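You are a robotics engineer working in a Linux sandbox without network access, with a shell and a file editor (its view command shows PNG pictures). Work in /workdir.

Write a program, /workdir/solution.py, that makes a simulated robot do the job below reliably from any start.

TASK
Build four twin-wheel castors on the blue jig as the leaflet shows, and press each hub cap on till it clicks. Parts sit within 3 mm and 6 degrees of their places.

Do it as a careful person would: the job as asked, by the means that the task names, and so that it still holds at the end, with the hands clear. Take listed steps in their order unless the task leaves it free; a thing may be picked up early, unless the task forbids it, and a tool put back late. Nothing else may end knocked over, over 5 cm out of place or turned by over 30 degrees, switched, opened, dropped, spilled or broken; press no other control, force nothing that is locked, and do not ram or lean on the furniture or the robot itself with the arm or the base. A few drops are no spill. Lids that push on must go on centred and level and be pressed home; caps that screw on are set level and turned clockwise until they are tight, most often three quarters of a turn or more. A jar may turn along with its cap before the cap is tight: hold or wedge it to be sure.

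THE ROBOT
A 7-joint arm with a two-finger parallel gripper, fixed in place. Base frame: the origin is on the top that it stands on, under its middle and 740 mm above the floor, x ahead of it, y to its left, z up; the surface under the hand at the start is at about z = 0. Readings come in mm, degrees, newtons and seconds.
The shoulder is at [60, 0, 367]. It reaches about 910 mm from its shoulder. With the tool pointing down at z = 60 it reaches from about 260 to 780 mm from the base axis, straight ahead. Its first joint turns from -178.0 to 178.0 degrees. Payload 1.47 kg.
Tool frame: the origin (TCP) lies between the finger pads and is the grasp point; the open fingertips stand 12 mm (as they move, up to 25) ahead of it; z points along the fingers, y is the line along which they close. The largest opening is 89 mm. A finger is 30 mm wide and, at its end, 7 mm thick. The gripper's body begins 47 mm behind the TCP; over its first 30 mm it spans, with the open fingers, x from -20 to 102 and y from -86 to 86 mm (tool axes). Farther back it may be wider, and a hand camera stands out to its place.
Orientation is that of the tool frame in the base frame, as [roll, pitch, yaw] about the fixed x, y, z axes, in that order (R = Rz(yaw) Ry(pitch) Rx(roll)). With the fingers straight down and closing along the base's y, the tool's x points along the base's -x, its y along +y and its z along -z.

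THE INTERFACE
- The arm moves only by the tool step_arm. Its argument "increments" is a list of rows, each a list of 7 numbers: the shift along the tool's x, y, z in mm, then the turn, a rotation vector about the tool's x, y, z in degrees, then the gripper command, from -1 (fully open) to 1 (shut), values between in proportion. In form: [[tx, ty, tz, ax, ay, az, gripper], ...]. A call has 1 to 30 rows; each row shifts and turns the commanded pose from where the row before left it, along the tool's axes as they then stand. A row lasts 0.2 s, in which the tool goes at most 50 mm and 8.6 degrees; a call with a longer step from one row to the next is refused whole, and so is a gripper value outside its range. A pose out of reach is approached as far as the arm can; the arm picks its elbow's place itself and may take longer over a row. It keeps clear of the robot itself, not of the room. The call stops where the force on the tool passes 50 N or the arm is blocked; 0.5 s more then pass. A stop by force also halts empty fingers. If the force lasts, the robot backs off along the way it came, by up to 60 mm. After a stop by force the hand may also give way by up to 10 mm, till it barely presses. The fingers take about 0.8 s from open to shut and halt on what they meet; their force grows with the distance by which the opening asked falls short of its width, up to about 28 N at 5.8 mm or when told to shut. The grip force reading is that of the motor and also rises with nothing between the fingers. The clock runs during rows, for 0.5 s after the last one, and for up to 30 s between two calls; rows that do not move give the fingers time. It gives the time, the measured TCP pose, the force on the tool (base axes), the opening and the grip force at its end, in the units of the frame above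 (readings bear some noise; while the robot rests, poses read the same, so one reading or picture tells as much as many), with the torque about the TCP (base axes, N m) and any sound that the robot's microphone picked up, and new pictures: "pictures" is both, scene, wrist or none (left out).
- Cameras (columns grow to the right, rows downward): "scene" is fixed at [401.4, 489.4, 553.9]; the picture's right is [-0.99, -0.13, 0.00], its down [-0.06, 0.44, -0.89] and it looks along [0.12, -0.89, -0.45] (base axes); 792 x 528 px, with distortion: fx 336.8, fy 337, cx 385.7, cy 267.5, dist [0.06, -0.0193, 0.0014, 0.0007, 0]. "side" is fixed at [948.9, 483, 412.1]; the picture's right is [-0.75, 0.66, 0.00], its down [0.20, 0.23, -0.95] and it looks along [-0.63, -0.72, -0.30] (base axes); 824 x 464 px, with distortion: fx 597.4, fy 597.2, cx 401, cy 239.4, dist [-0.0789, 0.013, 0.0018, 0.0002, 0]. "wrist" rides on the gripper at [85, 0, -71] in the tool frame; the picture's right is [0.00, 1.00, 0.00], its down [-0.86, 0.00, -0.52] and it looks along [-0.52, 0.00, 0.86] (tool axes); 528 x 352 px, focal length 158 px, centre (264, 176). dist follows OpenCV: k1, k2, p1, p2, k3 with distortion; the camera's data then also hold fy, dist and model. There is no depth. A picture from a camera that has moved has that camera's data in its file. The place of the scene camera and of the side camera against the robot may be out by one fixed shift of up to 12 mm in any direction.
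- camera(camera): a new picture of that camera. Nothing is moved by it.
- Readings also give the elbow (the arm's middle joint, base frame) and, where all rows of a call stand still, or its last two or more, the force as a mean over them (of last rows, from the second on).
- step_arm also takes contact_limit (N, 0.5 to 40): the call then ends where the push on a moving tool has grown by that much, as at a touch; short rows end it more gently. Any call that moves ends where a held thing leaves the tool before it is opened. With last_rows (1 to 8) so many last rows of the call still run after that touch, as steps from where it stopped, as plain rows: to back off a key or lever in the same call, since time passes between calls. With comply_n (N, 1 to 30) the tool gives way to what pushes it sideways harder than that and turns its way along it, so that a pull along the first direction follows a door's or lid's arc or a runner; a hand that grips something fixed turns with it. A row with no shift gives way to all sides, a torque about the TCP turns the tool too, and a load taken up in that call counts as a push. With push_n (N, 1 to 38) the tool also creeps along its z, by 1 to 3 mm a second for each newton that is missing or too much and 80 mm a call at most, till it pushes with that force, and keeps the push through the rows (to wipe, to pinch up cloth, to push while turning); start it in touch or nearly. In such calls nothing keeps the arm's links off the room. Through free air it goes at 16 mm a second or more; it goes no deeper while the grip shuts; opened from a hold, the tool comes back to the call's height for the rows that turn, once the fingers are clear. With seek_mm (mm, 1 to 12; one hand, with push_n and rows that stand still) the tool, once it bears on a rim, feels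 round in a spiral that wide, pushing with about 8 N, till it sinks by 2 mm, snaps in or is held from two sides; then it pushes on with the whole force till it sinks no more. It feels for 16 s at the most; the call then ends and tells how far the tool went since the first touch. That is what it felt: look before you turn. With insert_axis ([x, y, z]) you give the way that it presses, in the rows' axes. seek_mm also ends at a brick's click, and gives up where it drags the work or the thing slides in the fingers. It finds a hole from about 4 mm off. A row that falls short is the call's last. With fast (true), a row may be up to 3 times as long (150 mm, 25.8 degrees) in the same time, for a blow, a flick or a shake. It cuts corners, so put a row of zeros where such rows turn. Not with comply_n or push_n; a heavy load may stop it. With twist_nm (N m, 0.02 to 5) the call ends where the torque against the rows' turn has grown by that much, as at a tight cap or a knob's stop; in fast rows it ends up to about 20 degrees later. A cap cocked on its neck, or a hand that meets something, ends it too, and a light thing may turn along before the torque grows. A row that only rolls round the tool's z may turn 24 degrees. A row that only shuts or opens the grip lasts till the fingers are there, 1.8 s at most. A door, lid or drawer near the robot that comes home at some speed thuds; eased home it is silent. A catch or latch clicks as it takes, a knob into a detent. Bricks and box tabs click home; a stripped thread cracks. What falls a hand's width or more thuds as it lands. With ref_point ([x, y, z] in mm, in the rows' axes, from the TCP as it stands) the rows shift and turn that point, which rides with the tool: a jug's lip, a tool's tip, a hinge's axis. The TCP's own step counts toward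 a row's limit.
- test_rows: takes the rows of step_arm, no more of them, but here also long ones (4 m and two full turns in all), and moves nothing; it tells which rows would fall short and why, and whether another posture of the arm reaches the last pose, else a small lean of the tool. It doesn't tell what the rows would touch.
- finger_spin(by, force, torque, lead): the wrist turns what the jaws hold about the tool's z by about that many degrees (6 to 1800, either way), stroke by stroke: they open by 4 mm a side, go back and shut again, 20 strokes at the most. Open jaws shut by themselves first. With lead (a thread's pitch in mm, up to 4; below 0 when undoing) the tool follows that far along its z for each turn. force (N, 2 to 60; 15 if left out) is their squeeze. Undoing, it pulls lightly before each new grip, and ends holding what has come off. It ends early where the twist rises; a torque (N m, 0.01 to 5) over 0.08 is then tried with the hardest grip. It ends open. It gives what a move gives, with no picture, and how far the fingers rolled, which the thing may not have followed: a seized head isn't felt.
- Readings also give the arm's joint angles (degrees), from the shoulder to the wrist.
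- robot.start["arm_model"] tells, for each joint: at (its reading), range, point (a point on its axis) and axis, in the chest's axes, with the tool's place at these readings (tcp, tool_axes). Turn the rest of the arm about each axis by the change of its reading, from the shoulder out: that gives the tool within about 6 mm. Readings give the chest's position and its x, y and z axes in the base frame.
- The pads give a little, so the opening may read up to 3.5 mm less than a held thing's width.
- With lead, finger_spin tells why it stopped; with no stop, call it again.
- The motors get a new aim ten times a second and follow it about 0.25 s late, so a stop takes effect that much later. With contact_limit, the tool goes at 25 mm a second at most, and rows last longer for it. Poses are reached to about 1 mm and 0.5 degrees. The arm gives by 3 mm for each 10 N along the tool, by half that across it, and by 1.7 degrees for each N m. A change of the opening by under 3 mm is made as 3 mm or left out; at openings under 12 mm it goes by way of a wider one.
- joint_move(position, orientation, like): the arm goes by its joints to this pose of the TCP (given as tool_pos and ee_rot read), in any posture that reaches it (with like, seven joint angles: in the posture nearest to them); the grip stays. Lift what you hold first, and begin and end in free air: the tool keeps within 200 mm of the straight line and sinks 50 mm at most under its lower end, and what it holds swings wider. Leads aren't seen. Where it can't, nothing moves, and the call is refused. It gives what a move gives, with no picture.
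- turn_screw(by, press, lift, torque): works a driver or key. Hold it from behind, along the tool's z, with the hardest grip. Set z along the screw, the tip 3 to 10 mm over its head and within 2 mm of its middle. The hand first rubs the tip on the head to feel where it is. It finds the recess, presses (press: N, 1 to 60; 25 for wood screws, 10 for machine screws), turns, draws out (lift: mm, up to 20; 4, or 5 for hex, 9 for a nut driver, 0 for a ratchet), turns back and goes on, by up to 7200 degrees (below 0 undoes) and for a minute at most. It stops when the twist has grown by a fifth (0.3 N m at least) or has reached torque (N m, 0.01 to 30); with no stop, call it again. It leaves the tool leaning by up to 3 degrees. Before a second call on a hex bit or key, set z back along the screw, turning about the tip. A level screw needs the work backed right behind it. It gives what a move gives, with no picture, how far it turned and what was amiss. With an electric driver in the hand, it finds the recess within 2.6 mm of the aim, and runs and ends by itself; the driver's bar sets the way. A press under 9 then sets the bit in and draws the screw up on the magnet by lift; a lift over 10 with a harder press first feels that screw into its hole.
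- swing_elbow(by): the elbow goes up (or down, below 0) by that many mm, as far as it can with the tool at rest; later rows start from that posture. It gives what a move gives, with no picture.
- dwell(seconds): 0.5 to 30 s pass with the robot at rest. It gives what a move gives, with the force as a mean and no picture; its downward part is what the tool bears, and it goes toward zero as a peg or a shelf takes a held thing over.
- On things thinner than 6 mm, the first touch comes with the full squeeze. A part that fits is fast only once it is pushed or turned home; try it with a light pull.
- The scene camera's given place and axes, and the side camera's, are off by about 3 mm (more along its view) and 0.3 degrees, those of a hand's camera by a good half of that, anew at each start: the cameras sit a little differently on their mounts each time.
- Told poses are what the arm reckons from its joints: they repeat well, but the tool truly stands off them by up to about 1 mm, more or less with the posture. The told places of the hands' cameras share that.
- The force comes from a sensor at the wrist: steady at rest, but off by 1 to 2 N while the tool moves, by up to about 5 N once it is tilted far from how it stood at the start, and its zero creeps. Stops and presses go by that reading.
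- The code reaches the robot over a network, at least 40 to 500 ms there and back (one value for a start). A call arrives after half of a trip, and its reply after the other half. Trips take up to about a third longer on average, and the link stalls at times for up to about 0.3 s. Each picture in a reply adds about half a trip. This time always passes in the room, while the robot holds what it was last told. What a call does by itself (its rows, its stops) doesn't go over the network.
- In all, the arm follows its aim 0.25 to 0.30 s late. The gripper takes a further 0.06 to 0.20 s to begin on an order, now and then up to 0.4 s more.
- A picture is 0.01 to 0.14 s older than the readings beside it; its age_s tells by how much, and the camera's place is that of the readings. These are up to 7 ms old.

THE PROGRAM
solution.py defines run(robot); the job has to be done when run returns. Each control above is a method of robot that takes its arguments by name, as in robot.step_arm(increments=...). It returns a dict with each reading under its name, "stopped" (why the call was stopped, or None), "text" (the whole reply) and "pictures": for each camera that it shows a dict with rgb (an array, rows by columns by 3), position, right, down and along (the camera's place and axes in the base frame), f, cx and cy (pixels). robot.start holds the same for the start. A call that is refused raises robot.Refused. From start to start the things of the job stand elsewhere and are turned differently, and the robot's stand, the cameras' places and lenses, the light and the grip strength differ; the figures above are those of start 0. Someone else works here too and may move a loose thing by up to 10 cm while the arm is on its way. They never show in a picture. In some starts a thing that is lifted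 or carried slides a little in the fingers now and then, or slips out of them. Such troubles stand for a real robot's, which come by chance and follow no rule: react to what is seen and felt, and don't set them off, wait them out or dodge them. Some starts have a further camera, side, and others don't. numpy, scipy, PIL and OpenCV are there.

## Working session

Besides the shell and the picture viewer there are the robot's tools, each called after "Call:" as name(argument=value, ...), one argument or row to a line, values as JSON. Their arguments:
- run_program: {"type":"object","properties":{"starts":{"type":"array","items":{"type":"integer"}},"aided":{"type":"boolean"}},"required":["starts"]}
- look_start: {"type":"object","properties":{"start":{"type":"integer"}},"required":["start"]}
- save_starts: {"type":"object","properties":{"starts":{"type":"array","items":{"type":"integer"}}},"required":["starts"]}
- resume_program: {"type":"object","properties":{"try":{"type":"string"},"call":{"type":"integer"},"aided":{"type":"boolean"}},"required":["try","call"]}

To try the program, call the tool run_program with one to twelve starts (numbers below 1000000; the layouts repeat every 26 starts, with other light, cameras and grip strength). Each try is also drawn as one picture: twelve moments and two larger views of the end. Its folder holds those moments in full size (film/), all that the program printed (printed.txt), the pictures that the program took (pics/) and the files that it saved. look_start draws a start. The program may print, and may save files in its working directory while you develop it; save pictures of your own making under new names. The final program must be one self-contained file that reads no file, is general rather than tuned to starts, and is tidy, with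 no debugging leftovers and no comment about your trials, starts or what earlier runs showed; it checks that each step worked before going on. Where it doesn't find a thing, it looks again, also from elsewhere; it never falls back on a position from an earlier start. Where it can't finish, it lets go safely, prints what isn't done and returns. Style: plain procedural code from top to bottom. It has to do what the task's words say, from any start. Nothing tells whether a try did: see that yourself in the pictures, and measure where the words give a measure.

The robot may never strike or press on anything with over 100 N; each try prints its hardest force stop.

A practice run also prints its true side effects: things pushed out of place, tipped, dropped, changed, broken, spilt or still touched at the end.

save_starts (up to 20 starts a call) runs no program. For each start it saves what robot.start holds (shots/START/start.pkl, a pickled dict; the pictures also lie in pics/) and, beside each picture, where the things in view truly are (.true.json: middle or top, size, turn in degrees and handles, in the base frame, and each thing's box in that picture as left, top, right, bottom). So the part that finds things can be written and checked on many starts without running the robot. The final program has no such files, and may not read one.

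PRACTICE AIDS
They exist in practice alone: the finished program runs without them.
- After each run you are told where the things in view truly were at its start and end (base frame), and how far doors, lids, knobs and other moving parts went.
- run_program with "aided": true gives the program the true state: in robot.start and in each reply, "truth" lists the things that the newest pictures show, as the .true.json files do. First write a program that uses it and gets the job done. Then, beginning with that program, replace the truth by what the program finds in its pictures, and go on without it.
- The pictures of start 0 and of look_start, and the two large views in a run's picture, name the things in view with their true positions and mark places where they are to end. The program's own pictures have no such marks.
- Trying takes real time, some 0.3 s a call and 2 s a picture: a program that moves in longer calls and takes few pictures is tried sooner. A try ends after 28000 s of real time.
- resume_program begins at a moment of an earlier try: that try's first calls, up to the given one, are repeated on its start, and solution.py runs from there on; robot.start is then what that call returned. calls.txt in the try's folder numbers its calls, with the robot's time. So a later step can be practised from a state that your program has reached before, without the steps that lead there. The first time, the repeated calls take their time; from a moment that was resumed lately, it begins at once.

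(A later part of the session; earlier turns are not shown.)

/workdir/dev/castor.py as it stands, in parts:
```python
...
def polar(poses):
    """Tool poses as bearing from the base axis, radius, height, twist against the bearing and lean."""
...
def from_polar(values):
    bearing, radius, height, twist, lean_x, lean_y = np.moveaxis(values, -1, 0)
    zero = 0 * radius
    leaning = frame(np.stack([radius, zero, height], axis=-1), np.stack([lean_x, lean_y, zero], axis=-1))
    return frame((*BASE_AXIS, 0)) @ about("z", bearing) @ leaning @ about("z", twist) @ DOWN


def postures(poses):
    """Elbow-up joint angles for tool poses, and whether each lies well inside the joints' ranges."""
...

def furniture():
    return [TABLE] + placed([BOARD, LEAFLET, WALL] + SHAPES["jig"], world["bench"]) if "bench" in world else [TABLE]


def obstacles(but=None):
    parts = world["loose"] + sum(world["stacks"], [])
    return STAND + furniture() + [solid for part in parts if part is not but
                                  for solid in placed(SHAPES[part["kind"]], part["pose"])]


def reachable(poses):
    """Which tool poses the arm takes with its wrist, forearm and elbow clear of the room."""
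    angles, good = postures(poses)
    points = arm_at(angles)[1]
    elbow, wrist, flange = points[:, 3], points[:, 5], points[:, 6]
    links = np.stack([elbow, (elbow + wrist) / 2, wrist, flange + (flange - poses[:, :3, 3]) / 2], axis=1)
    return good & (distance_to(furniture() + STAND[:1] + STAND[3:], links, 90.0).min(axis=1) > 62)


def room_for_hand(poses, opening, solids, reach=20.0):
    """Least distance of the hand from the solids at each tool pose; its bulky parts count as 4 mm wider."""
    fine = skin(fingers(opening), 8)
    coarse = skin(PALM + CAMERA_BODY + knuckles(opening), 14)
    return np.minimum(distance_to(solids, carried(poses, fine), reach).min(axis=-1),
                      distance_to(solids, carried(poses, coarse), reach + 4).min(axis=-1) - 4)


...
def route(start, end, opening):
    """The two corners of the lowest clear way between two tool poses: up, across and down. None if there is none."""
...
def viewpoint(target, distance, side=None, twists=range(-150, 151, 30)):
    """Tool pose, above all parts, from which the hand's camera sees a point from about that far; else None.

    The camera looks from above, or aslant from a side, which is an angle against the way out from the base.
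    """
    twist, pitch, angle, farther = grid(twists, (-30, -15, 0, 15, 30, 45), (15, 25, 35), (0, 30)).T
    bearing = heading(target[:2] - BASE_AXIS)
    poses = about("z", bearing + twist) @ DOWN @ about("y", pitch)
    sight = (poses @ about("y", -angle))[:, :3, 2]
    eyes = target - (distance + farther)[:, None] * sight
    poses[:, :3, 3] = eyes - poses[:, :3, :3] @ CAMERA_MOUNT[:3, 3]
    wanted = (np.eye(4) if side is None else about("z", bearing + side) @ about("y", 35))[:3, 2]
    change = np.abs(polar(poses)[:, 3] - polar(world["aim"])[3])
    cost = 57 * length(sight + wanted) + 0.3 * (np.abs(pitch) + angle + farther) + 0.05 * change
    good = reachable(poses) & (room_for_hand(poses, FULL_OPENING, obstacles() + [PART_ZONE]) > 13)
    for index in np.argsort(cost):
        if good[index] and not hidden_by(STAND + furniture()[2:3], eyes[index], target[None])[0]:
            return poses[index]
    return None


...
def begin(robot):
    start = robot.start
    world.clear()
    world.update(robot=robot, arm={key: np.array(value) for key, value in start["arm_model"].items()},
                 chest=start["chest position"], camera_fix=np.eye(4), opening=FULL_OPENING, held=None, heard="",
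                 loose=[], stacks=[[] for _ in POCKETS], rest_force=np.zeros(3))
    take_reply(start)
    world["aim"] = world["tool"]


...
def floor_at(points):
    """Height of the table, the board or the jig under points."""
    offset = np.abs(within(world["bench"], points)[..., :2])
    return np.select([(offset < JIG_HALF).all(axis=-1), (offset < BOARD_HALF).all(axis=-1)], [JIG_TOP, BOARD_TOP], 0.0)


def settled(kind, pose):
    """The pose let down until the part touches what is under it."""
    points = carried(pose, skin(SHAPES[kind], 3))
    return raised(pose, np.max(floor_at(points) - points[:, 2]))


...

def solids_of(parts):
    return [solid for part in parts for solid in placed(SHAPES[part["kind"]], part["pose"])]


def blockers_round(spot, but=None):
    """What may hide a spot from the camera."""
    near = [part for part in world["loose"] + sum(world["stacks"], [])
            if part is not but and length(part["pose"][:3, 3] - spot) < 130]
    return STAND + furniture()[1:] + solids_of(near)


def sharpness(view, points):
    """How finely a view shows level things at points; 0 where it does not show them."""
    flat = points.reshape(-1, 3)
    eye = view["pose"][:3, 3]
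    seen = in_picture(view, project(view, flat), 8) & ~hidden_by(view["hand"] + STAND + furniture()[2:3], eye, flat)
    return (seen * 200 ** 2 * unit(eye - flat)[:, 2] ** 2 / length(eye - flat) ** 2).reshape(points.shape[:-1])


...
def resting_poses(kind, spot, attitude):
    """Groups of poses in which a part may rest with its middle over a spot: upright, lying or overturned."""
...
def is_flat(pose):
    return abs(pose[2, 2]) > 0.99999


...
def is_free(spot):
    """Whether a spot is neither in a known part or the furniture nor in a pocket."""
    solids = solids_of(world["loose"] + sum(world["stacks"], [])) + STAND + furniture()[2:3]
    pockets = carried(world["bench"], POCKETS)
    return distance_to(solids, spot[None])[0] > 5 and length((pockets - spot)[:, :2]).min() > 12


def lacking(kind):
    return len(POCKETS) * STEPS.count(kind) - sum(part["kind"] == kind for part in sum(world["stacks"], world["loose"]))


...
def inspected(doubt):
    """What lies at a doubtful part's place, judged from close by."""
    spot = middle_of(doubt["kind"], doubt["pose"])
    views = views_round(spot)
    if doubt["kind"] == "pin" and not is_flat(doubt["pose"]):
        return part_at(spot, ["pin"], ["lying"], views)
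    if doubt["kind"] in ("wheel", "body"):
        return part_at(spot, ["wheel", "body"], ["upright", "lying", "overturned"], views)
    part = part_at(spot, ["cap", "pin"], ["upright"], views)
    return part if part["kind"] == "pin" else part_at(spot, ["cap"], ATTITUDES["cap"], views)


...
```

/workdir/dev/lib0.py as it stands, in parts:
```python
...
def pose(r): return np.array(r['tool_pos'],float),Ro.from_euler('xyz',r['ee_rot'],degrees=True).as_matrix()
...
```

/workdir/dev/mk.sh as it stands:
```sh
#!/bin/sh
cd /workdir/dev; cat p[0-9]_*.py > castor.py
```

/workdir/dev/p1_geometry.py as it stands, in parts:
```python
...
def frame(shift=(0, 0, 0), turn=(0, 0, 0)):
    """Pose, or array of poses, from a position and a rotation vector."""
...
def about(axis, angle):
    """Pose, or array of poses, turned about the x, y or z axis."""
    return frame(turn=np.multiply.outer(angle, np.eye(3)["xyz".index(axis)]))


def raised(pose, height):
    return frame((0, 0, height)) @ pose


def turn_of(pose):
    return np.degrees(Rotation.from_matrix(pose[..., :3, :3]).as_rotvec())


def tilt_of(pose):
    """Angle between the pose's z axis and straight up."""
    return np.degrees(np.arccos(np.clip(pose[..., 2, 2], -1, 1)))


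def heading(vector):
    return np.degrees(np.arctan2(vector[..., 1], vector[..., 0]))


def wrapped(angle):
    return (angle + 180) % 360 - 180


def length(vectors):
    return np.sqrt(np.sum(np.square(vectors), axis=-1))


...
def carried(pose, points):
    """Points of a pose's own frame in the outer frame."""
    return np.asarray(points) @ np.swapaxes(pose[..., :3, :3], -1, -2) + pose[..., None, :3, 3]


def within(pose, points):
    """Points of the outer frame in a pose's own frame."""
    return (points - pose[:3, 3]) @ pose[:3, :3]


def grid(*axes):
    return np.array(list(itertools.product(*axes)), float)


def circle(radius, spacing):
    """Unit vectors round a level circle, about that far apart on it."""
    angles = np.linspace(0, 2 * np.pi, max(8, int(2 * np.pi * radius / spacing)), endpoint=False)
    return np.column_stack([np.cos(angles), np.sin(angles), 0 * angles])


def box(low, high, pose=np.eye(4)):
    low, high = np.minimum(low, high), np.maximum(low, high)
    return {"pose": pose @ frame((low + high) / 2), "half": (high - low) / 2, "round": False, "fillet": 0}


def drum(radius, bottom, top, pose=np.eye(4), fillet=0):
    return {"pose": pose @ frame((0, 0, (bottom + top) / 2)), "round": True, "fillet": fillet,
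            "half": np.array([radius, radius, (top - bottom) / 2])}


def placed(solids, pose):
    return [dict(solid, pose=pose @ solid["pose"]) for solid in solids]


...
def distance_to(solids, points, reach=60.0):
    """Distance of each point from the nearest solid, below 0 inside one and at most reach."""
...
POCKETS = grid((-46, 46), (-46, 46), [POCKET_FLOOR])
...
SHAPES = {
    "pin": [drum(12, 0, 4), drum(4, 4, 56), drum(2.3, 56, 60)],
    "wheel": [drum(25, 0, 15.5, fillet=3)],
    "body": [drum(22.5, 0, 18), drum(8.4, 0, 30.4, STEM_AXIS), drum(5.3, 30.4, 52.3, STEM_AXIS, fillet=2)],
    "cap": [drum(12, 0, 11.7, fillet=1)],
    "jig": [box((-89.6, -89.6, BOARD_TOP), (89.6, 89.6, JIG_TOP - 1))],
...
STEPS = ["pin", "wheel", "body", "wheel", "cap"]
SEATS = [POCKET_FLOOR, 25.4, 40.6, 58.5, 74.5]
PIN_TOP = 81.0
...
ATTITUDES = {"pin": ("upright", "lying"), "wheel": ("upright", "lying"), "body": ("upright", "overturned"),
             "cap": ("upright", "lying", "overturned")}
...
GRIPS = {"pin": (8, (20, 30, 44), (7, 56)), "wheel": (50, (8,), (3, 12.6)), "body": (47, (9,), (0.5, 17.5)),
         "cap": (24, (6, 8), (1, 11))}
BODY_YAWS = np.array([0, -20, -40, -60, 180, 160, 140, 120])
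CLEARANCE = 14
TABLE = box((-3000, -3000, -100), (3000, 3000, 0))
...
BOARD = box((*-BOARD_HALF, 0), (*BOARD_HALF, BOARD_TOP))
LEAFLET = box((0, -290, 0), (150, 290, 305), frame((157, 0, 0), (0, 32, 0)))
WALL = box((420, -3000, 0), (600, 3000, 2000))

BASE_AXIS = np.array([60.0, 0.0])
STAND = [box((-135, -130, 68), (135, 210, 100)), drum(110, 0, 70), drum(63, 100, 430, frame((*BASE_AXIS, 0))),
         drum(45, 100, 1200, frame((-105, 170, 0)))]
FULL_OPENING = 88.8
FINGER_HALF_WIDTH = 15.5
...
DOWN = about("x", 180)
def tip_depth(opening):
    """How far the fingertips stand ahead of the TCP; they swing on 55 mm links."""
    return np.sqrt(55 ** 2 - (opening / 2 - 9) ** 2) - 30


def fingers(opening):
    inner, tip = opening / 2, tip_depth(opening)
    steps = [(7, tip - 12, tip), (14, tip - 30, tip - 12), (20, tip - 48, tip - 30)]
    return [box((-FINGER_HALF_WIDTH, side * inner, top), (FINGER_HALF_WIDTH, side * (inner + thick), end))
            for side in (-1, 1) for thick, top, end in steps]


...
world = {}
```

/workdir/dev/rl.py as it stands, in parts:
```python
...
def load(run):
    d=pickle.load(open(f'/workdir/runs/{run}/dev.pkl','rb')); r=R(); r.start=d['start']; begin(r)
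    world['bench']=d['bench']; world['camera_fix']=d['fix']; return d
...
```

View /tmp/m1.png

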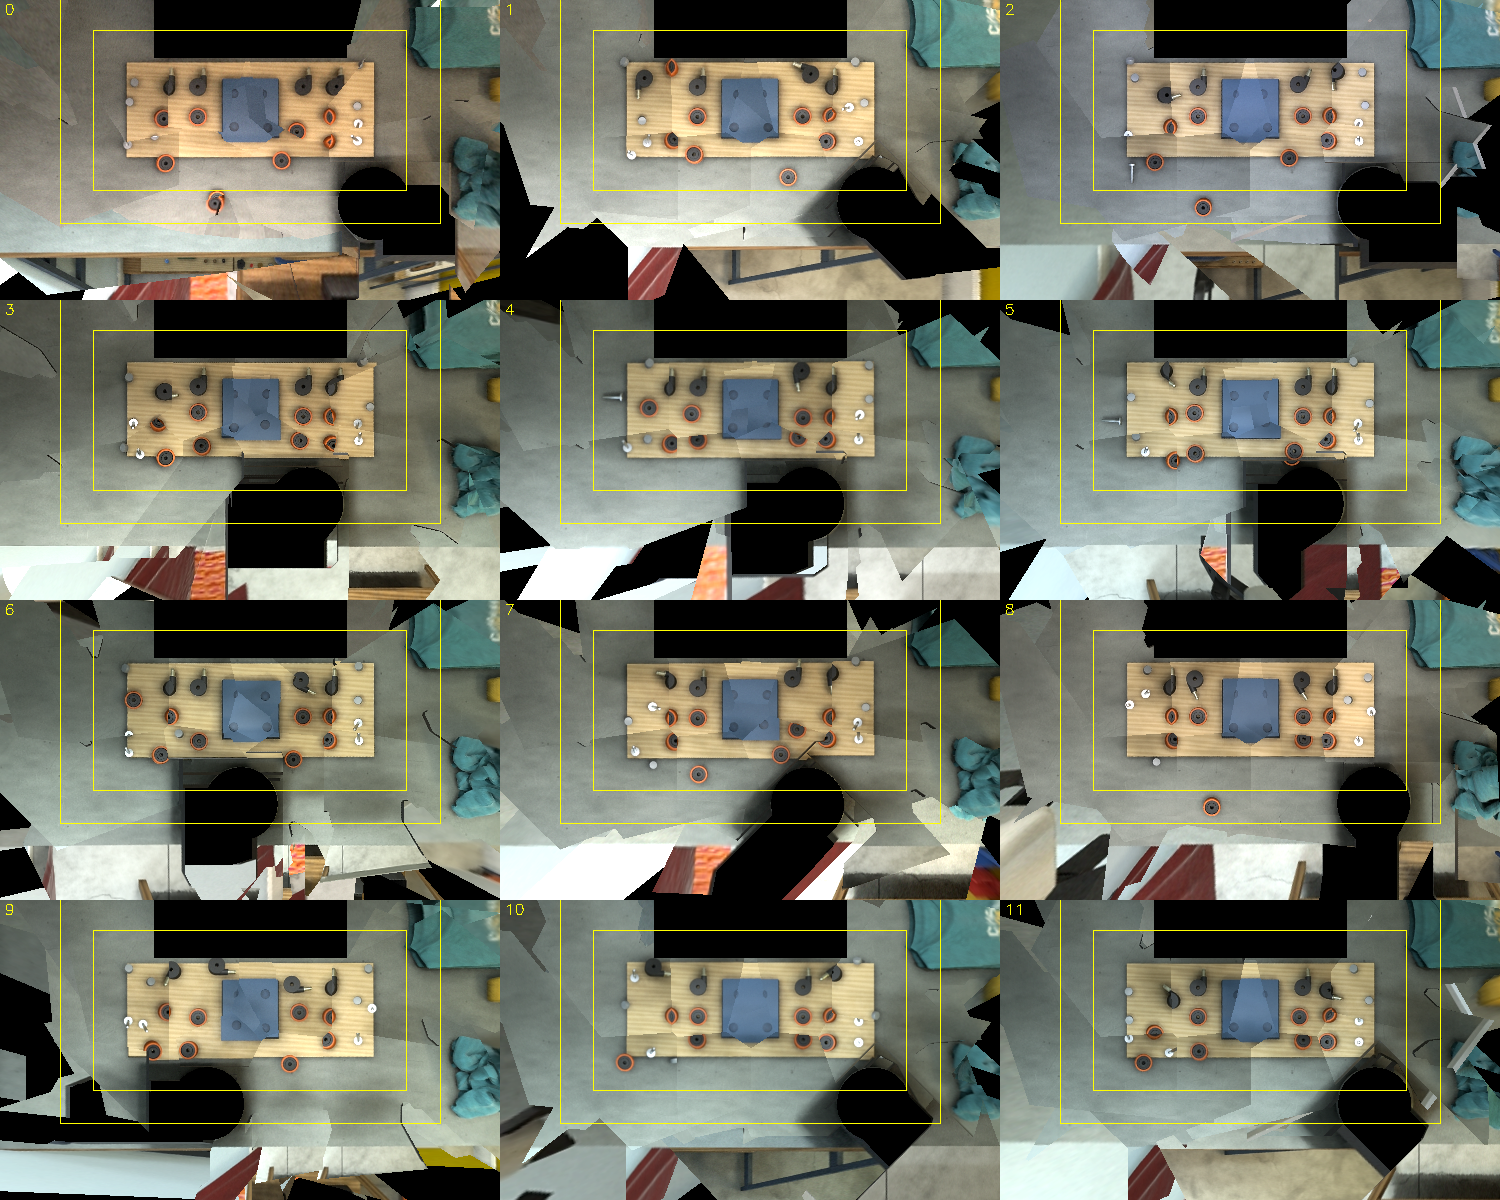

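View /tmp/m2.png

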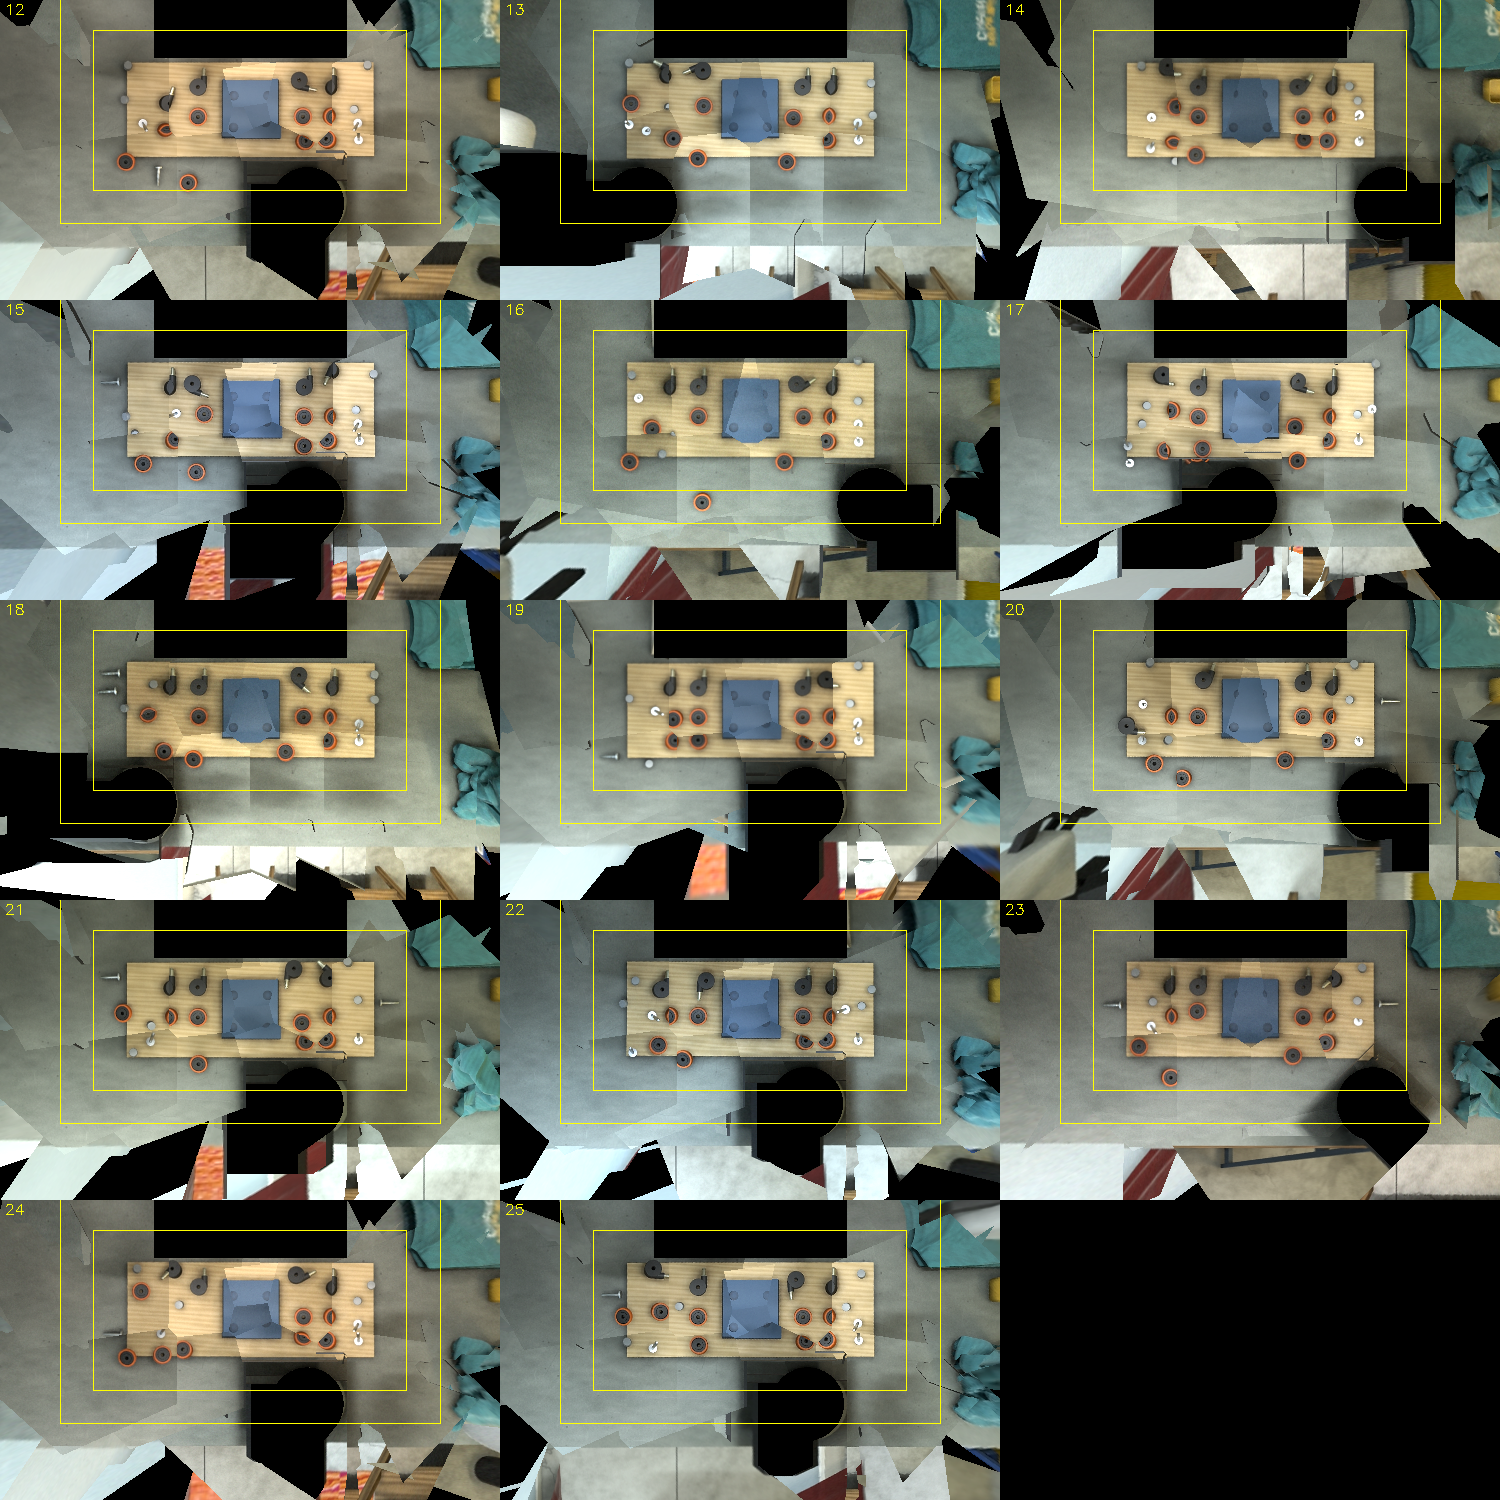

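```bash
cd /workdir/dev; mkdir -p bak; cp p[0-9]_*.py bak/; python3 - <<'E'
import re
def sub(f,a,b,n=1):
    s=open(f).read(); assert s.count(a)>=1,(f,a); 
    if n: assert s.count(a)==n,(f,a,s.count(a))
    open(f,'w').write(s.replace(a,b))
sub('p1_geometry.py','WALL = box((420, -3000, 0), (600, 3000, 2000))\n','WALL = box((420, -3000, 0), (600, 3000, 2000))\nCLUTTER = [box((110, -475, 0), (420, -1500, 70)), box((-400, -595, 0), (420, -1500, 110))]\n')
sub('p2_motion.py','''def furniture():
    return [TABLE] + placed([BOARD, LEAFLET, WALL] + SHAPES["jig"], world["bench"]) if "bench" in world else [TABLE]


def obstacles(but=None):
    parts = world["loose"] + sum(world["stacks"], [])
    return STAND + furniture() + [solid for part in parts if part is not but
                                  for solid in placed(SHAPES[part["kind"]], part["pose"])]
''','''def floors():
    """The solids that parts rest on."""
    return placed([TABLE, BOARD] + SHAPES["jig"], world["bench"])


def furniture():
    """The solids that stand round the board."""
    return placed([LEAFLET, WALL] + CLUTTER, world["bench"])


def known_parts(but=None):
    return [part for part in sum(world["stacks"], world["loose"]) if part is not but]


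def solids_of(parts):
    return [solid for part in parts for solid in placed(SHAPES[part["kind"]], part["pose"])]


def obstacles():
    return STAND + floors() + furniture() + solids_of(known_parts())
''')
sub('p2_motion.py','distance_to(furniture() + STAND[:1] + STAND[3:], links','distance_to(floors() + furniture() + [PLATE, POST], links')
sub('p1_geometry.py','''STAND = [box((-135, -130, 68), (135, 210, 100)), drum(110, 0, 70), drum(63, 100, 430, frame((*BASE_AXIS, 0))),
         drum(45, 100, 1200, frame((-105, 170, 0)))]
''','''PLATE, POST = box((-135, -130, 68), (135, 210, 100)), drum(45, 100, 1200, frame((-105, 170, 0)))
STAND = [PLATE, POST, drum(110, 0, 70), drum(63, 100, 430, frame((*BASE_AXIS, 0)))]
''')
sub('p1_geometry.py','[0, -20, -40, -60, 180, 160, 140, 120]','[-20, -60, 160, 120]')
sub('p3_vision.py','STAND + furniture()[2:3]','STAND + furniture()')
sub('p3_vision.py','loose=[], stacks','loose=[], failed=[], stacks')
sub('p4_parts.py','''def solids_of(parts):
    return [solid for part in parts for solid in placed(SHAPES[part["kind"]], part["pose"])]


''','')
sub('p4_parts.py','''    near = [part for part in world["loose"] + sum(world["stacks"], [])
            if part is not but and length(part["pose"][:3, 3] - spot) < 130]
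    return STAND + furniture()[1:] + solids_of(near)''','''    near = [part for part in known_parts(but) if length(part["pose"][:3, 3] - spot) < 130]
    return STAND + floors()[1:] + furniture() + solids_of(near)''')
sub('p4_parts.py','view["hand"] + STAND + furniture()[2:3]','view["hand"] + STAND + furniture()')
sub('p4_parts.py','solids_of(world["loose"] + sum(world["stacks"], [])) + STAND + furniture()[2:3]','STAND + furniture() + solids_of(known_parts())')
sub('p4_parts.py','for part in sum(world["stacks"], world["loose"]))','for part in known_parts())')
sub('p4_parts.py','doubt["kind"] == "pin" and not is_flat(doubt["pose"])','doubt["kind"] == "pin" and tilt_of(doubt["pose"]) > 45')
E
cat > p5_grasp.py <<'E'


# ---------------------------------------------------------------- planning how to take and place a part

def grips_for(kind):
    """Tool poses in a part's frame, closing across its bore; a label for alike ones; how well the pads hold."""
    width, heights, side = GRIPS[kind]
    height, pitch, offset, depth = grid(heights, range(-150, 151, 10), (0, -4, 4, -8, 8, -11, 11), np.arange(2, 8.1)).T
    tip = tip_depth(width)
    grips = frame(np.outer(height, (0, 0, 1))) @ DOWN @ about("y", pitch)
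    grips = grips @ frame(np.column_stack([-offset, 0 * offset, depth - tip]))
    x, _, z = np.moveaxis(carried(np.linalg.inv(grips), grid([0], [0], np.arange(*side, 0.25))), -1, 0)
    hold = 0.25 * np.sum((np.abs(x) < 14.5) & (z < tip - 1.5), axis=1)
    label = pitch + 1000 * height * (np.abs(pitch) > 45)
    return grips, label, np.minimum(hold, 16) - 0.1 * np.abs(offset) + 0.05 * height * (hold > 8)


def tips_over_floor(poses, width):
    """Least height of the fingertips over what is under them."""
    tips = grid(np.linspace(-1, 1, 5) * FINGER_HALF_WIDTH, np.outer((-1, 1), (width / 2, width / 2 + 12)).ravel(),
                [tip_depth(width)])
    tips = carried(poses, tips)
    return np.min(tips[..., 2] - floor_at(tips), axis=-1)


def way_out(pick):
    """Poses by which the hand leaves a pick, or comes to it: a short way straight up, then back along the fingers."""
    lifted = raised(pick, 10)
    return np.stack([pick, lifted, lifted @ frame((0, 0, -18)), lifted @ frame((0, 0, -36))])


def way_up(poses, rise):
    return np.stack([raised(poses, height) for height in np.linspace(0, rise, 4)])


def cost_of_way(poses, opening, parts):
    """For ways of a few poses each: a cost that grows with lean and tightness, infinite where one is blocked."""
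    cost = np.full(poses.shape[1], np.inf)
    good = np.flatnonzero(reachable(poses[0])) if len(cost) else []
    if len(good):
        poses, solids = poses[:, good], STAND + furniture() + solids_of(parts)
        room = np.min([room_for_hand(step, opening, solids, 12) for step in poses], axis=0)
        clear = (room > 2.6) & reachable(poses[-1]) & (room_for_hand(poses[0], opening, floors(), 5) > 2)
        twist, lean = polar(poses[0])[:, 3], 180 - tilt_of(poses[0])
        effort = 0.3 * lean + 0.005 * lean ** 2 + 40 / np.maximum(room, 1) + (twist / 70) ** 2
        cost[good] = np.where(clear, effort, np.inf)
    return cost


def turns_of(kind, pose):
    """The turns about a resting part's bore at which the fingers may close on it."""
    downhill = 0 if is_flat(pose) else heading(pose[2, :2])
    return about("z", BODY_YAWS if kind == "body" else downhill + np.arange(0, 360, 15))


def can_grip(kind, poses, steepest):
    """Which tool poses close about level, lean by no more than steepest and keep the fingertips off the floor."""
    usable = (np.abs(poses[..., 2, 1]) < 0.2) & (180 - tilt_of(poses) < steepest + 1)
    if usable.any():
        usable[usable] = tips_over_floor(poses[usable], GRIPS[kind][0]) > 2.4
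    return usable


def failures_like(picks):
    """How many picks that went wrong were much like each of these."""
    changes = [np.linalg.inv(failed) @ picks for failed in world["failed"]]
    return sum((length(change[:, :3, 3]) < 25) & (length(turn_of(change)) < 25) for change in changes)


def plan_transfer(part, goals, rise, steepest):
    """The best grip (tool pose in the part's frame) and pose that bring a part to one of some goals, or None.

    The hand comes down to the goal from a height of rise, leaning by no more than steepest.
    """
    kind, opening = part["kind"], GRIPS[part["kind"]][0] + CLEARANCE
    grips, label, hold = grips_for(kind)
    turns = turns_of(kind, part["pose"])
    picks = part["pose"] @ turns[:, None] @ grips
    possible = can_grip(kind, picks, 72) & (hold >= 4.5)
    ends = np.concatenate([goal @ turns_of(kind, goal) for goal in goals])
    can_place = np.zeros((len(ends), len(grips)), bool)
    wanted = possible.any(axis=0)
    can_place[:, wanted] = can_grip(kind, ends[:, None] @ grips[wanted], steepest)
    possible &= can_place.any(axis=0)
    options = [(row, np.argmax(hold * choice)) for row in range(len(turns)) for value in np.unique(label)
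               if (choice := possible[row] & (label == value)).any()]
    if not options:
        return None
    rows, columns = np.transpose(options)
    costs = cost_of_way(way_out(picks[rows, columns]), opening, known_parts())
    costs += 80 / hold[columns] + 20 * failures_like(picks[rows, columns])
    best, plan, place_costs = np.inf, None, {}
    for cost, row, column in sorted(zip(costs, rows, columns)):
        if cost + 3 >= best:
            break
        if column not in place_costs:
            place_costs[column] = np.full(len(ends), np.inf)
            ways = way_up(ends[can_place[:, column]] @ grips[column], rise)
            place_costs[column][can_place[:, column]] = cost_of_way(ways, opening, known_parts(part))
        fitting = (np.arange(len(ends)) % len(turns) == row) | (kind != "body")
        totals = np.where(fitting, cost + place_costs[column], np.inf)
        if totals.min() < best:
            best, goal = totals.min(), ends[totals.argmin()] @ np.linalg.inv(turns[row])
            plan = {"part": part, "grip": turns[row] @ grips[column], "goal": goal, "cost": best}
    return plan


def seat_of(place, level):
    """Pose of the part at a level of the stack on one of the jig's pockets, in line with the pin if that is in."""
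    pocket, stack = POCKETS[place], world["stacks"][place]
    seat = world["bench"] @ frame((*pocket[:2], SEATS[level]), (0, 0, 0 if pocket[0] > 0 else 180))
    if stack and level:
        seat[:2, 3] = stack[0]["pose"][:2, 3]
    return seat


def free_places(part):
    """A few level places in easy reach, roomy and not far from a part, where it can be set down."""
    spots = carried(world["bench"], grid(np.arange(-280, 101, 20), np.arange(-500, 501, 20), [0]))
    spots[:, 2] = floor_at(spots)
    level = np.ptp(floor_at(spots[:, None] + 45 * circle(20, 5)), axis=1) == 0
    solids = STAND + furniture() + floors()[2:] + solids_of(known_parts(part))
    room = np.minimum(distance_to(solids, spots + (0, 0, 12), 110.0), distance_to(solids, spots + (0, 0, 70), 110.0))
    radius = length(spots[:, :2] - BASE_AXIS)
    merit = room - 0.1 * length(spots - part["pose"][:3, 3]) - 0.15 * np.abs(radius - 450)
    merit[~level | (room < 45) | (radius < 260) | (radius > 620)] = -np.inf
    places = []
    while len(places) < 5 and merit.max() > -np.inf:
        places.append(spots[merit.argmax()])
        merit[length(spots - places[-1]) < 100] = -np.inf
    return places


def standing_goals(kind, spot):
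    """Poses from which a part comes to stand on a spot. A pin may be let go aslant: its head rights it."""
    turns = frame(spot) @ about("z", np.arange(0, 360, 45))
    if kind == "pin":
        return [settled(kind, turn @ about("y", 15)) for turn in turns] + [turns[0]]
    return list(turns if kind == "body" else turns[:1])


def lying_goals(kind, spot):
    """Poses in which a part lies on a spot with its top toward the robot, so that it can be stood up next."""
    poses = resting_poses(kind, spot, "lying")[0]
    return list(poses[np.argsort(np.abs(wrapped(heading(poses[:, :2, 2]) - heading(BASE_AXIS - spot[:2]))))[[0, 7, 8]]])


def plan_staging(part):
    """A plan that sets an awkward part down where it is easier to take: upright or, failing that, on its side."""
    kind, places = part["kind"], free_places(part)
    for goals_at in (standing_goals, lying_goals) if "lying" in ATTITUDES[kind] else (standing_goals,):
        goals = [goal for spot in places for goal in goals_at(kind, spot)]
        goals = [goal for goal in goals if length((goal - part["pose"])[:3, 3]) > 60 or goal[:3, 2] @ part["pose"][:3, 2] < 0.8]
        plan = plan_transfer(part, goals, 40, 66) if goals else None
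        if plan is not None:
            return plan
    return None
E
cat > t_dry.py <<'E'
import castor as C
from castor import *
import pickle,sys,time
from multiprocessing import Pool
cv2.setNumThreads(1)
np.set_printoptions(suppress=True,linewidth=200)
class R: pass
def scene(s):
    d=pickle.load(open(f'/workdir/dev/scenes/{s}.pkl','rb')); r=R(); r.start=d['start']; begin(r); world['bench']=d['bench']; world['loose']=d['loose']
    world['aim']=from_polar(np.array([0,400,300,0,0,0.]))
def go(end,op):
    c=route(world['aim'],end,op); world['aim']=end; return c is not None
def do(plan,rise):
    part=plan['part']; w=GRIPS[part['kind']][0]; o=''
    if not go(way_out(part['pose']@plan['grip'])[-1],w+CLEARANCE): o+=' NOROUTE-pick'
    world['loose']=[p for p in world['loose'] if p is not part]; world['held']={'kind':part['kind'],'pose':np.linalg.inv(plan['grip'])}
    if not go(raised(plan['goal']@plan['grip'],rise),w): o+=' NOROUTE-place'
    world['held']=None; world['aim']=raised(plan['goal']@plan['grip'],max(rise,45))
    return o
def P(t): return polar(t)[3:].round().astype(int).tolist()
def one(s):
    scene(s); out=[]; t0=time.time(); worst=0
    for level,kind in enumerate(STEPS):
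        for place in range(4):
            seat=seat_of(place,level); rise=40 if kind=='pin' else PIN_TOP+12-seat[2,3]
            for n in range(5):
                parts=sorted((p for p in world['loose'] if p['kind']==kind),key=lambda p:length((p['pose']-seat)[:3,3]))
                plan=next((pl for p in parts if tilt_of(p['pose'])<25 and (pl:=plan_transfer(p,[seat],rise,30))),None)
                if plan:
                    o=do(plan,rise); world['stacks'][place].append({'kind':kind,'pose':plan['goal']})
                    if o or plan['cost']>60: out.append(f"  {kind} {place} cost {plan['cost']:.0f} {P(plan['part']['pose']@plan['grip'])} {P(plan['goal']@plan['grip'])}"+o)
                    break
                plan=next((pl for p in parts if (pl:=plan_staging(p))),None)
                if plan is None:
                    out.append(f"  {kind} {place} NONE {[(within(world['bench'],p['pose'][:3,3]).round().tolist(),round(tilt_of(p['pose']))) for p in parts]}"); world['loose'].remove(parts[0]) if 0 else 0
                    world['loose']=[p for p in world['loose'] if p is not parts[0]]; world['stacks'][place].append({'kind':kind,'pose':seat}); break
                o=do(plan,40); p=plan['part']; g=plan['goal']
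                out.append(f"  stage {kind} {within(world['bench'],p['pose'][:3,3]).round()} t{tilt_of(p['pose']):.0f} {P(p['pose']@plan['grip'])} -> {within(world['bench'],g[:3,3]).round()} t{tilt_of(g):.0f} {P(g@plan['grip'])} cost {plan['cost']:.0f}"+o)
                if kind=='pin' and tilt_of(g)<45: g=settled('pin',frame(g[:3,3]))
                world['loose'].append({'kind':kind,'pose':g})
            else: out.append('  LOOP'); return f'{s}\n'+'\n'.join(out)
    return f'{s} {time.time()-t0:.0f}s\n'+'\n'.join(out)
if __name__=='__main__':
    with Pool(2) as p:
        for o in p.imap(one,list(map(int,sys.argv[1:])) or range(26)): print(o.rstrip(),flush=True)
E
./mk.sh; time OMP_NUM_THREADS=1 timeout 560 python3 t_dry.py
```

```text
0 5s
1 6s
  stage cap [138. 373.   6.] t34 [10, 4, -26] -> [-200.  220.   -0.] t0 [4, 4, -60] cost 74
2
  stage pin [-160.  354.   13.] t99 [-83, -49, -6] -> [-280.  -20.    3.] t15 [0, 0, 35] cost 67
  stage cap [ 94. 347.   9.] t0 [0, 0, -60] -> [-220.  240.   -0.] t0 [6, 7, -60] cost 98
  stage cap [141. 360.   8.] t42 [135, -20, -35] -> [-280.   86.   12.] t90 [0, 0, -10] cost 46
  stage cap [-280.   86.   12.] t90 [0, 0, 0] -> [-280.  -34.   12.] t90 [0, 0, 0] cost 17
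  stage cap [-280.  -34.   12.] t90 [0, 0, 0] -> [-280.  146.   12.] t90 [0, 0, 0] cost 17
  stage cap [-280.  146.   12.] t90 [0, 0, 0] -> [-219.   66.   12.] t90 [-1, 0, 0] cost 17
  stage cap [-219.   66.   12.] t90 [-1, 0, 0] -> [-199.  126.   12.] t90 [1, 0, 0] cost 17
  LOOP
3 7s
  stage cap [-116.  373.    6.] t35 [7, 3, -25] -> [-200.  380.   -0.] t0 [2, 2, -60] cost 73
4 7s
  stage pin [ 41. 377.  13.] t99 [22, 0, -1] -> [  29. -485.   13.] t99 [-134, -1, 1] cost 18
  stage pin [  29. -485.   13.] t99 [-135, 21, -20] -> [  80. -420.    3.] t15 [-65, -52, -19] cost 74
5 5s
  stage pin [-28. 385.  13.] t99 [17, -5, 18] -> [-160.  440.    3.] t15 [6, 7, -65] cost 72
6
  stage wheel [-145. -128.    7.] t16 [-140, -16, 33] -> [ -80. -420.    0.] t0 [-2, -2, -50] cost 73
  stage cap [-72. 212.   9.] t0 [-6, 0, 0] -> [ -0. 420.  -0.] t0 [-1, 0, 0] cost 22
  stage cap [123. 370.   8.] t43 [45, -30, 30] -> [-220.  480.   -0.] t0 [0, 0, 0] cost 46
  stage cap [  30. -324.    9.] t0 [-5, 0, 0] -> [  40. -220.    9.] t0 [-1, 0, 0] cost 22
  stage cap [  40. -220.    9.] t0 [-1, 0, 0] -> [ -60. -420.    0.] t0 [-4, 0, 0] cost 22
  stage cap [ -0. 420.  -0.] t0 [-1, 0, 0] -> [-100.  460.   -0.] t0 [1, 0, 0] cost 22
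  LOOP
7 5s
8 4s
9 4s
10 6s
  stage cap [ -11. -370.    7.] t39 [-89, 38, 11] -> [-220.   20.    0.] t0 [3, 0, 0] cost 47
  stage cap [ 16. 370.   7.] t43 [12, -7, -19] -> [-220.  220.    0.] t0 [2, 2, -60] cost 71
  cap 2 NONE [([149.0, -322.0, 15.0], 135), ([127.0, 357.0, -0.0], 0)]
  cap 3 NONE [([127.0, 357.0, -0.0], 0)]
11 5s
12 7s
  stage pin [-167.  279.   13.] t99 [95, -29, -2] -> [-280.  420.    3.] t15 [-6, -6, -55] cost 71
  stage cap [ 33. 372.   6.] t34 [22, 10, -24] -> [-40. 420.  -0.] t0 [2, 2, -60] cost 73
13 6s
  stage wheel [-142.  153.    8.] t19 [42, -2, 16] -> [-220.  -20.    0.] t0 [0, 0, 30] cost 54
14 5s
  stage cap [126. 325.   9.] t0 [1, 1, -60] -> [-280.  180.    0.] t0 [0, 0, -60] cost 98
  cap 3 NONE [([-149.0, 231.0, 5.0], 33)]
15 7s
  stage pin [ 83. 391.  13.] t99 [25, 0, -1] -> [  29. -485.   13.] t99 [-134, -1, 1] cost 18
  stage pin [  29. -485.   13.] t99 [-135, 21, -20] -> [-280.  260.    3.] t15 [51, 46, -31] cost 74
  stage cap [-15. 370.   8.] t45 [29, 17, -8] -> [-40. 420.  -0.] t0 [2, 2, -60] cost 70
16
  stage cap [-139. -356.   21.] t90 [16, -6, 19] -> [  45. -316.   21.] t90 [-137, 14, -15] cost 37
  stage cap [  45. -316.   21.] t90 [42, 0, 0] -> [-219.   26.   12.] t90 [1, 0, 0] cost 17
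  stage cap [-219.   26.   12.] t90 [1, 0, 0] -> [-280.  206.   12.] t90 [0, 0, 0] cost 17
  stage cap [100. 355.   9.] t0 [0, 0, -60] -> [-200.  300.   -0.] t0 [8, 8, -59] cost 98
  stage cap [-280.  206.   12.] t90 [0, 0, 0] -> [-280.  286.   12.] t90 [0, 0, 0] cost 17
  stage cap [-280.  286.   12.] t90 [0, 0, 0] -> [-219.   46.   12.] t90 [0, 0, 0] cost 17
  stage cap [-219.   46.   12.] t90 [0, 0, 0] -> [-280.  206.   12.] t90 [0, 0, 0] cost 17
  stage cap [-280.  206.   12.] t90 [0, 0, 0] -> [-280.  286.   12.] t90 [0, 0, 0] cost 17
  stage cap [-280.  286.   12.] t90 [0, 0, 0] -> [-219.   46.   12.] t90 [0, 0, 0] cost 17
  LOOP
17
  stage cap [  -9. -324.    9.] t0 [-1, 0, 0] -> [  40. -220.    9.] t0 [-1, 0, 0] cost 22
  stage cap [  40. -220.    9.] t0 [-1, 0, 0] -> [ -20. -200.    9.] t0 [4, 0, 0] cost 22
  stage cap [ -20. -200.    9.] t0 [4, 0, 0] -> [-100. -420.    0.] t0 [0, 0, 0] cost 22
  stage cap [ 16. 315.   9.] t0 [-6, 0, 0] -> [-260.  480.   -0.] t0 [-5, 0, 0] cost 22
  stage cap [ 133. -371.    8.] t47 [-31, -7, -11] -> [  20. -420.    0.] t0 [2, 2, -60] cost 67 NOROUTE-pick
  LOOP
18 10s
  stage pin [105. 388.  13.] t99 [73, -28, 9] -> [-240. -220.    3.] t15 [2, 2, -55] cost 70
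  stage pin [ 54. 397.  13.] t99 [71, -27, 9] -> [-240. -220.    3.] t15 [2, 2, -55] cost 70
  stage wheel [-145.  168.    7.] t17 [40, -9, 25] -> [-200. -120.   -0.] t0 [-3, 2, 40] cost 61
  stage cap [ 104. -367.    9.] t0 [5, 5, -60] -> [ -80. -260.    9.] t0 [2, 2, -60] cost 98
  stage cap [  6. 372.   6.] t40 [77, -39, 9] -> [100. 420.   0.] t0 [-1, 0, 0] cost 45
19 5s
  stage pin [-137.  395.   13.] t99 [8, -3, 19] -> [-260.  380.    3.] t15 [-4, -5, -65] cost 72
20 6s
  stage pin [  30. -388.   13.] t99 [-79, 28, 6] -> [-280.  120.    3.] t15 [-59, -50, -24] cost 72
21 8s
  stage pin [  21. -384.   13.] t99 [-43, 20, 21] -> [-240.  280.    3.] t15 [57, 49, -27] cost 71
  stage pin [ 99. 388.  13.] t99 [27, 0, -1] -> [-137.  459.   13.] t99 [135, 1, 1] cost 18
  stage pin [-137.  459.   13.] t99 [-45, -35, -35] -> [-240.  280.    3.] t15 [-3, 2, 35] cost 66
22 5s
  stage cap [ 19. 377.   5.] t31 [18, 9, -28] -> [ 60. 320.   9.] t0 [0, 0, -60] cost 75
23 8s
  stage pin [  26. -386.   13.] t99 [-78, 28, 6] -> [-280.  180.    3.] t15 [-5, -5, -55] cost 71
  stage pin [ 17. 383.  13.] t99 [23, 8, -19] -> [-93. 207.  22.] t99 [-138, -14, 16] cost 37
  stage pin [-93. 207.  22.] t99 [43, 26, -29] -> [-280.   40.    3.] t15 [-6, 5, 45] cost 72
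24 5s
  stage pin [-69. 384.  13.] t99 [13, -4, 18] -> [-280.  380.    3.] t15 [-6, -7, -65] cost 72
25 6s
  stage pin [ 48. 386.  13.] t99 [24, 0, -1] -> [-283.  219.   13.] t99 [-135, -1, 1] cost 18
  stage pin [-283.  219.   13.] t99 [-136, 20, -21] -> [-180.  440.    3.] t15 [4, 4, -55] cost 73
real	1m25.572s
user	2m43.970s
sys	0m2.714s
```

```bash
cd /workdir/dev; cat > t_c.py <<'E'
from t_dry import *
def fill(n):
    for place in range(4):
        for l in range(n): world['stacks'][place].append({'kind':STEPS[l],'pose':seat_of(place,l)})
    world['loose']=[p for p in world['loose'] if p['kind']=='cap']
def why(poses,opening,parts):
    solids=STAND+furniture()+solids_of(parts)
    return dict(reach=reachable(poses[0]),reach2=reachable(poses[-1]),room=np.min([room_for_hand(s,opening,solids,12) for s in poses],axis=0).round(1),floor=room_for_hand(poses[0],opening,floors(),5).round(1))
if __name__=='__main__':
  scene(2); fill(4)
  part=[p for p in world['loose'] if abs(within(world['bench'],p['pose'][:3,3])[0]-94)<3][0]
  grips,label,hold=grips_for('cap'); turns=turns_of('cap',part['pose']); picks=part['pose']@turns[:,None]@grips
  ok=can_grip('cap',picks,72)&(hold>=4.5)
  for v in np.unique(label):
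    ch=ok&(label==v)
    if ch.any():
        c=np.argmax(hold*ch[0]); w=why(way_out(picks[:,c]),38,known_parts()); print(v,hold[c].round(1),w['reach'].sum(),w['reach2'].sum(),w['room'][w['reach']],w['floor'][w['reach']])
  scene(17); fill(4)
  for v in (-30,-20,-10,0,10,20,30):
    ch=ok&(label==v); c=np.argmax(hold*ch[0]); seat=seat_of(0,4)
    w=why(way_up(seat@turns@grips[c],18),38,known_parts()); print(v,hold[c].round(1),w['reach'].sum(),w['reach2'].sum(),w['room'][w['reach']],w['floor'][w['reach']])
E
python3 t_c.py
```

```text
-10.0 4.7 0 4 [] []
0.0 6.2 0 0 [] []
10.0 4.7 0 5 [] []
7930.0 5.4 7 7 [ 7.   7.   7.   7.   7.   7.  -2.3] [-42.3 -42.3 -42.3 -42.3 -42.3 -42.3 -42.3]
7940.0 4.6 7 7 [7.  7.  7.  7.  7.  7.  6.2] [-18.1 -18.1 -18.1 -18.1 -18.1 -18.1 -18.1]
8060.0 4.6 8 8 [7. 7. 7. 7. 7. 7. 7. 7.] [3. 3. 3. 3. 3. 3. 3. 3.]
8070.0 5.4 5 5 [ 7.  -2.3  7.   7.   7. ] [-6.3 -6.3 -6.3 -6.3 -6.3]
-30 5.8 0 0 [] []
-20 5.8 0 0 [] []
-10 4.7 0 0 [] []
0 6.2 0 0 [] []
10 4.7 0 0 [] []
20 5.8 0 0 [] []
30 5.8 0 0 [] []
```

```bash
cd /workdir/dev; grep "PLAN\|touch" ../runs/021_start43/log.txt | cut -c1-150; python3 - <<'E'
from t_c import *
scene(17); print(world['bench'].round(1)); 
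for z in (40,60,80,100,120,140):
  for r in (170,180,200):
    P=from_polar(np.array([[-24,r,z,0,0,l] for l in range(-40,41,10)],float)); a,g=postures(P)
    print(z,r,g.astype(int),reachable(P).astype(int),a[4:8,3].round())
print(world['arm']['range'])
E
```

```text
 136.0 v17 PLAN 0 pin [ 185. -355.    9.] cost 20.6 [-4.  1. 10.] [-6.  1. 10.]
 352.2 v45 PLAN 0 pin [ 200. -343.    9.] cost 20.6 [-7.  1. 10.] [-6.  1. 10.]
 398.0 v49 PLAN 1 pin [168. 336.   9.] cost 29.6 [ 3. -1. 20.] [-5.  2. 20.]
 455.7 v53 PLAN 2 pin [ 286. -395.    9.] cost 13.6 [ 0. -0. -0.] [ 1. -0. -0.]
 502.3 v57 PLAN 3 pin [120. 332.   0.] cost 13.6 [-5. -0. -0.] [-3. -0. -0.]
 545.6 v61 PLAN 0 wheel [ 237. -163.    9.] cost 33.7 [-33.  11.  17.] [-6.  2. 20.]
 582.6 v64 PLAN 1 wheel [263. 126.   9.] cost 33.5 [-2.  1. 20.] [-5.  2. 20.]
 616.0 v67 PLAN 2 wheel [ 265. -267.    9.] cost 16.2 [-7.  0.  0.] [ 1. -0. -0.]
 651.4 v70 PLAN 3 wheel [281. 202.   9.] cost 16.2 [ 3. -0.  0.] [12. -0. -0.]
 689.6 v73 PLAN 0 body [ 362. -170.    9.] cost 31.5 [ 83. -20.   2.] [ 4. -1. 20.]
 722.0 v76 PLAN 1 body [344. 125.   9.] cost 33.3 [116. -18.  -9.] [-46.  14.  14.]
 936.5 v104 PLAN 1 body [279. 127.   9.] cost 32.3 [ 98. -20.  -3.] [-46.  14.  14.]
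 976.0 v107 PLAN 2 body [ 346. -272.    9.] cost 13.5 [ 3.  0. -0.] [-24.  -0.  -0.]
1010.6 v110 PLAN 3 body [378. 243.   9.] cost 16.7 [-16.  -0.  -0.] [117.  -0.  -0.]
1046.5 v113 PLAN 0 wheel [ 131. -169.    7.] cost 42.6 [30.  0. 22.] [-6.  3. 30.]
1083.5 v116 PLAN 1 wheel [161. 116.   9.] cost 34.0 [-50.  15.  13.] [-5.  2. 20.]
1113.6 v119 PLAN 2 wheel [ 185. -267.    9.] cost 16.2 [ 5.  0. -0.] [ 1. -0. -0.]
1147.1 v122 PLAN 3 wheel [154. 231.   9.] cost 18.7 [-8. -0. -0.] [-3. -0. -0.]
1186.0 v125 PLAN 0 cap [ 271. -354.    9.] cost 40.0 [-1.  0. 20.] [-6.  2. 20.]
1237.2 v129 touch [ 0.4 -0.1  1.4] [ 0.1 -0.3  0.6] lean 20
1244.0 v129 PLAN 1 cap [294. 285.   9.] cost 40.0 [-6.  2. 20.] [-5.  2. 20.]
1294.7 v133 touch [-0.7 -0.   1.4] [ 0.1 -0.3  0.9] lean 20
1301.6 v133 PLAN 2 cap [242. 298.   9.] cost 21.0 [1. 0. 0.] [ 1. -0. -0.]
1351.5 v137 touch [0.3 0.3 1. ] [0.2 0.1 0.1] lean 0
1949.9 v217 PLAN 3 cap [ 317. -351.    9.] cost 21.0 [-6. -0.  0.] [-3. -0. -0.]
1999.8 v221 touch [ 0.7 -0.3  0.9] [-0.1 -0.1  1.2] lean 0
[[  1.   -0.   -0.  279.3]
 [  0.    1.   -0.  -29.7]
 [  0.    0.    1.   -0. ]
 [  0.    0.    0.    1. ]]
40 170 [0 0 0 0 0 1 1 1 1] [0 0 0 0 0 1 1 1 1] [177. 177. 169. 161.]
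40 180 [0 0 0 0 0 1 1 1 1] [0 0 0 0 0 1 1 1 1] [177. 175. 167. 159.]
40 200 [0 0 0 0 0 1 1 1 1] [0 0 0 0 0 1 1 1 1] [177. 172. 164. 155.]
60 170 [0 0 0 0 0 0 1 1 1] [0 0 0 0 0 0 1 1 1] [177. 177. 170. 162.]
60 180 [0 0 0 0 0 1 1 1 1] [0 0 0 0 0 1 1 1 1] [177. 177. 168. 160.]
60 200 [0 0 0 0 0 1 1 1 1] [0 0 0 0 0 1 1 1 1] [177. 173. 165. 156.]
80 170 [0 0 0 0 0 0 1 1 1] [0 0 0 0 0 0 1 1 1] [177. 177. 171. 162.]
80 180 [0 0 0 0 0 0 1 1 1] [0 0 0 0 0 0 1 1 1] [177. 177. 169. 160.]
80 200 [0 0 0 0 0 1 1 1 1] [0 0 0 0 0 1 1 1 1] [177. 174. 165. 157.]
100 170 [0 0 0 0 0 0 1 1 1] [0 0 0 0 0 0 1 1 1] [177. 177. 171. 163.]
100 180 [0 0 0 0 0 0 1 1 1] [0 0 0 0 0 0 1 1 1] [177. 177. 170. 161.]
100 200 [0 0 0 0 0 1 1 1 1] [0 0 0 0 0 1 1 1 1] [177. 174. 166. 157.]
120 170 [0 0 0 0 0 0 1 1 1] [0 0 0 0 0 0 1 1 1] [177. 177. 171. 163.]
120 180 [0 0 0 0 0 0 1 1 1] [0 0 0 0 0 0 1 1 1] [177. 177. 170. 161.]
120 200 [0 0 0 0 0 1 1 1 1] [0 0 0 0 0 1 1 1 1] [177. 174. 166. 157.]
140 170 [0 0 0 0 0 0 1 1 1] [0 0 0 0 0 0 1 1 1] [177. 177. 171. 163.]
140 180 [0 0 0 0 0 0 1 1 1] [0 0 0 0 0 0 1 1 1] [177. 177. 169. 161.]
140 200 [0 0 0 0 0 1 1 1 1] [0 0 0 0 0 1 1 1 1] [177. 174. 165. 157.]
[[-175.  175.]
 [-116.  118.]
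 [-175.  175.]
 [  -3.  181.]
 [-175.  175.]
 [ -95.  178.]
 [-175.  175.]]
```

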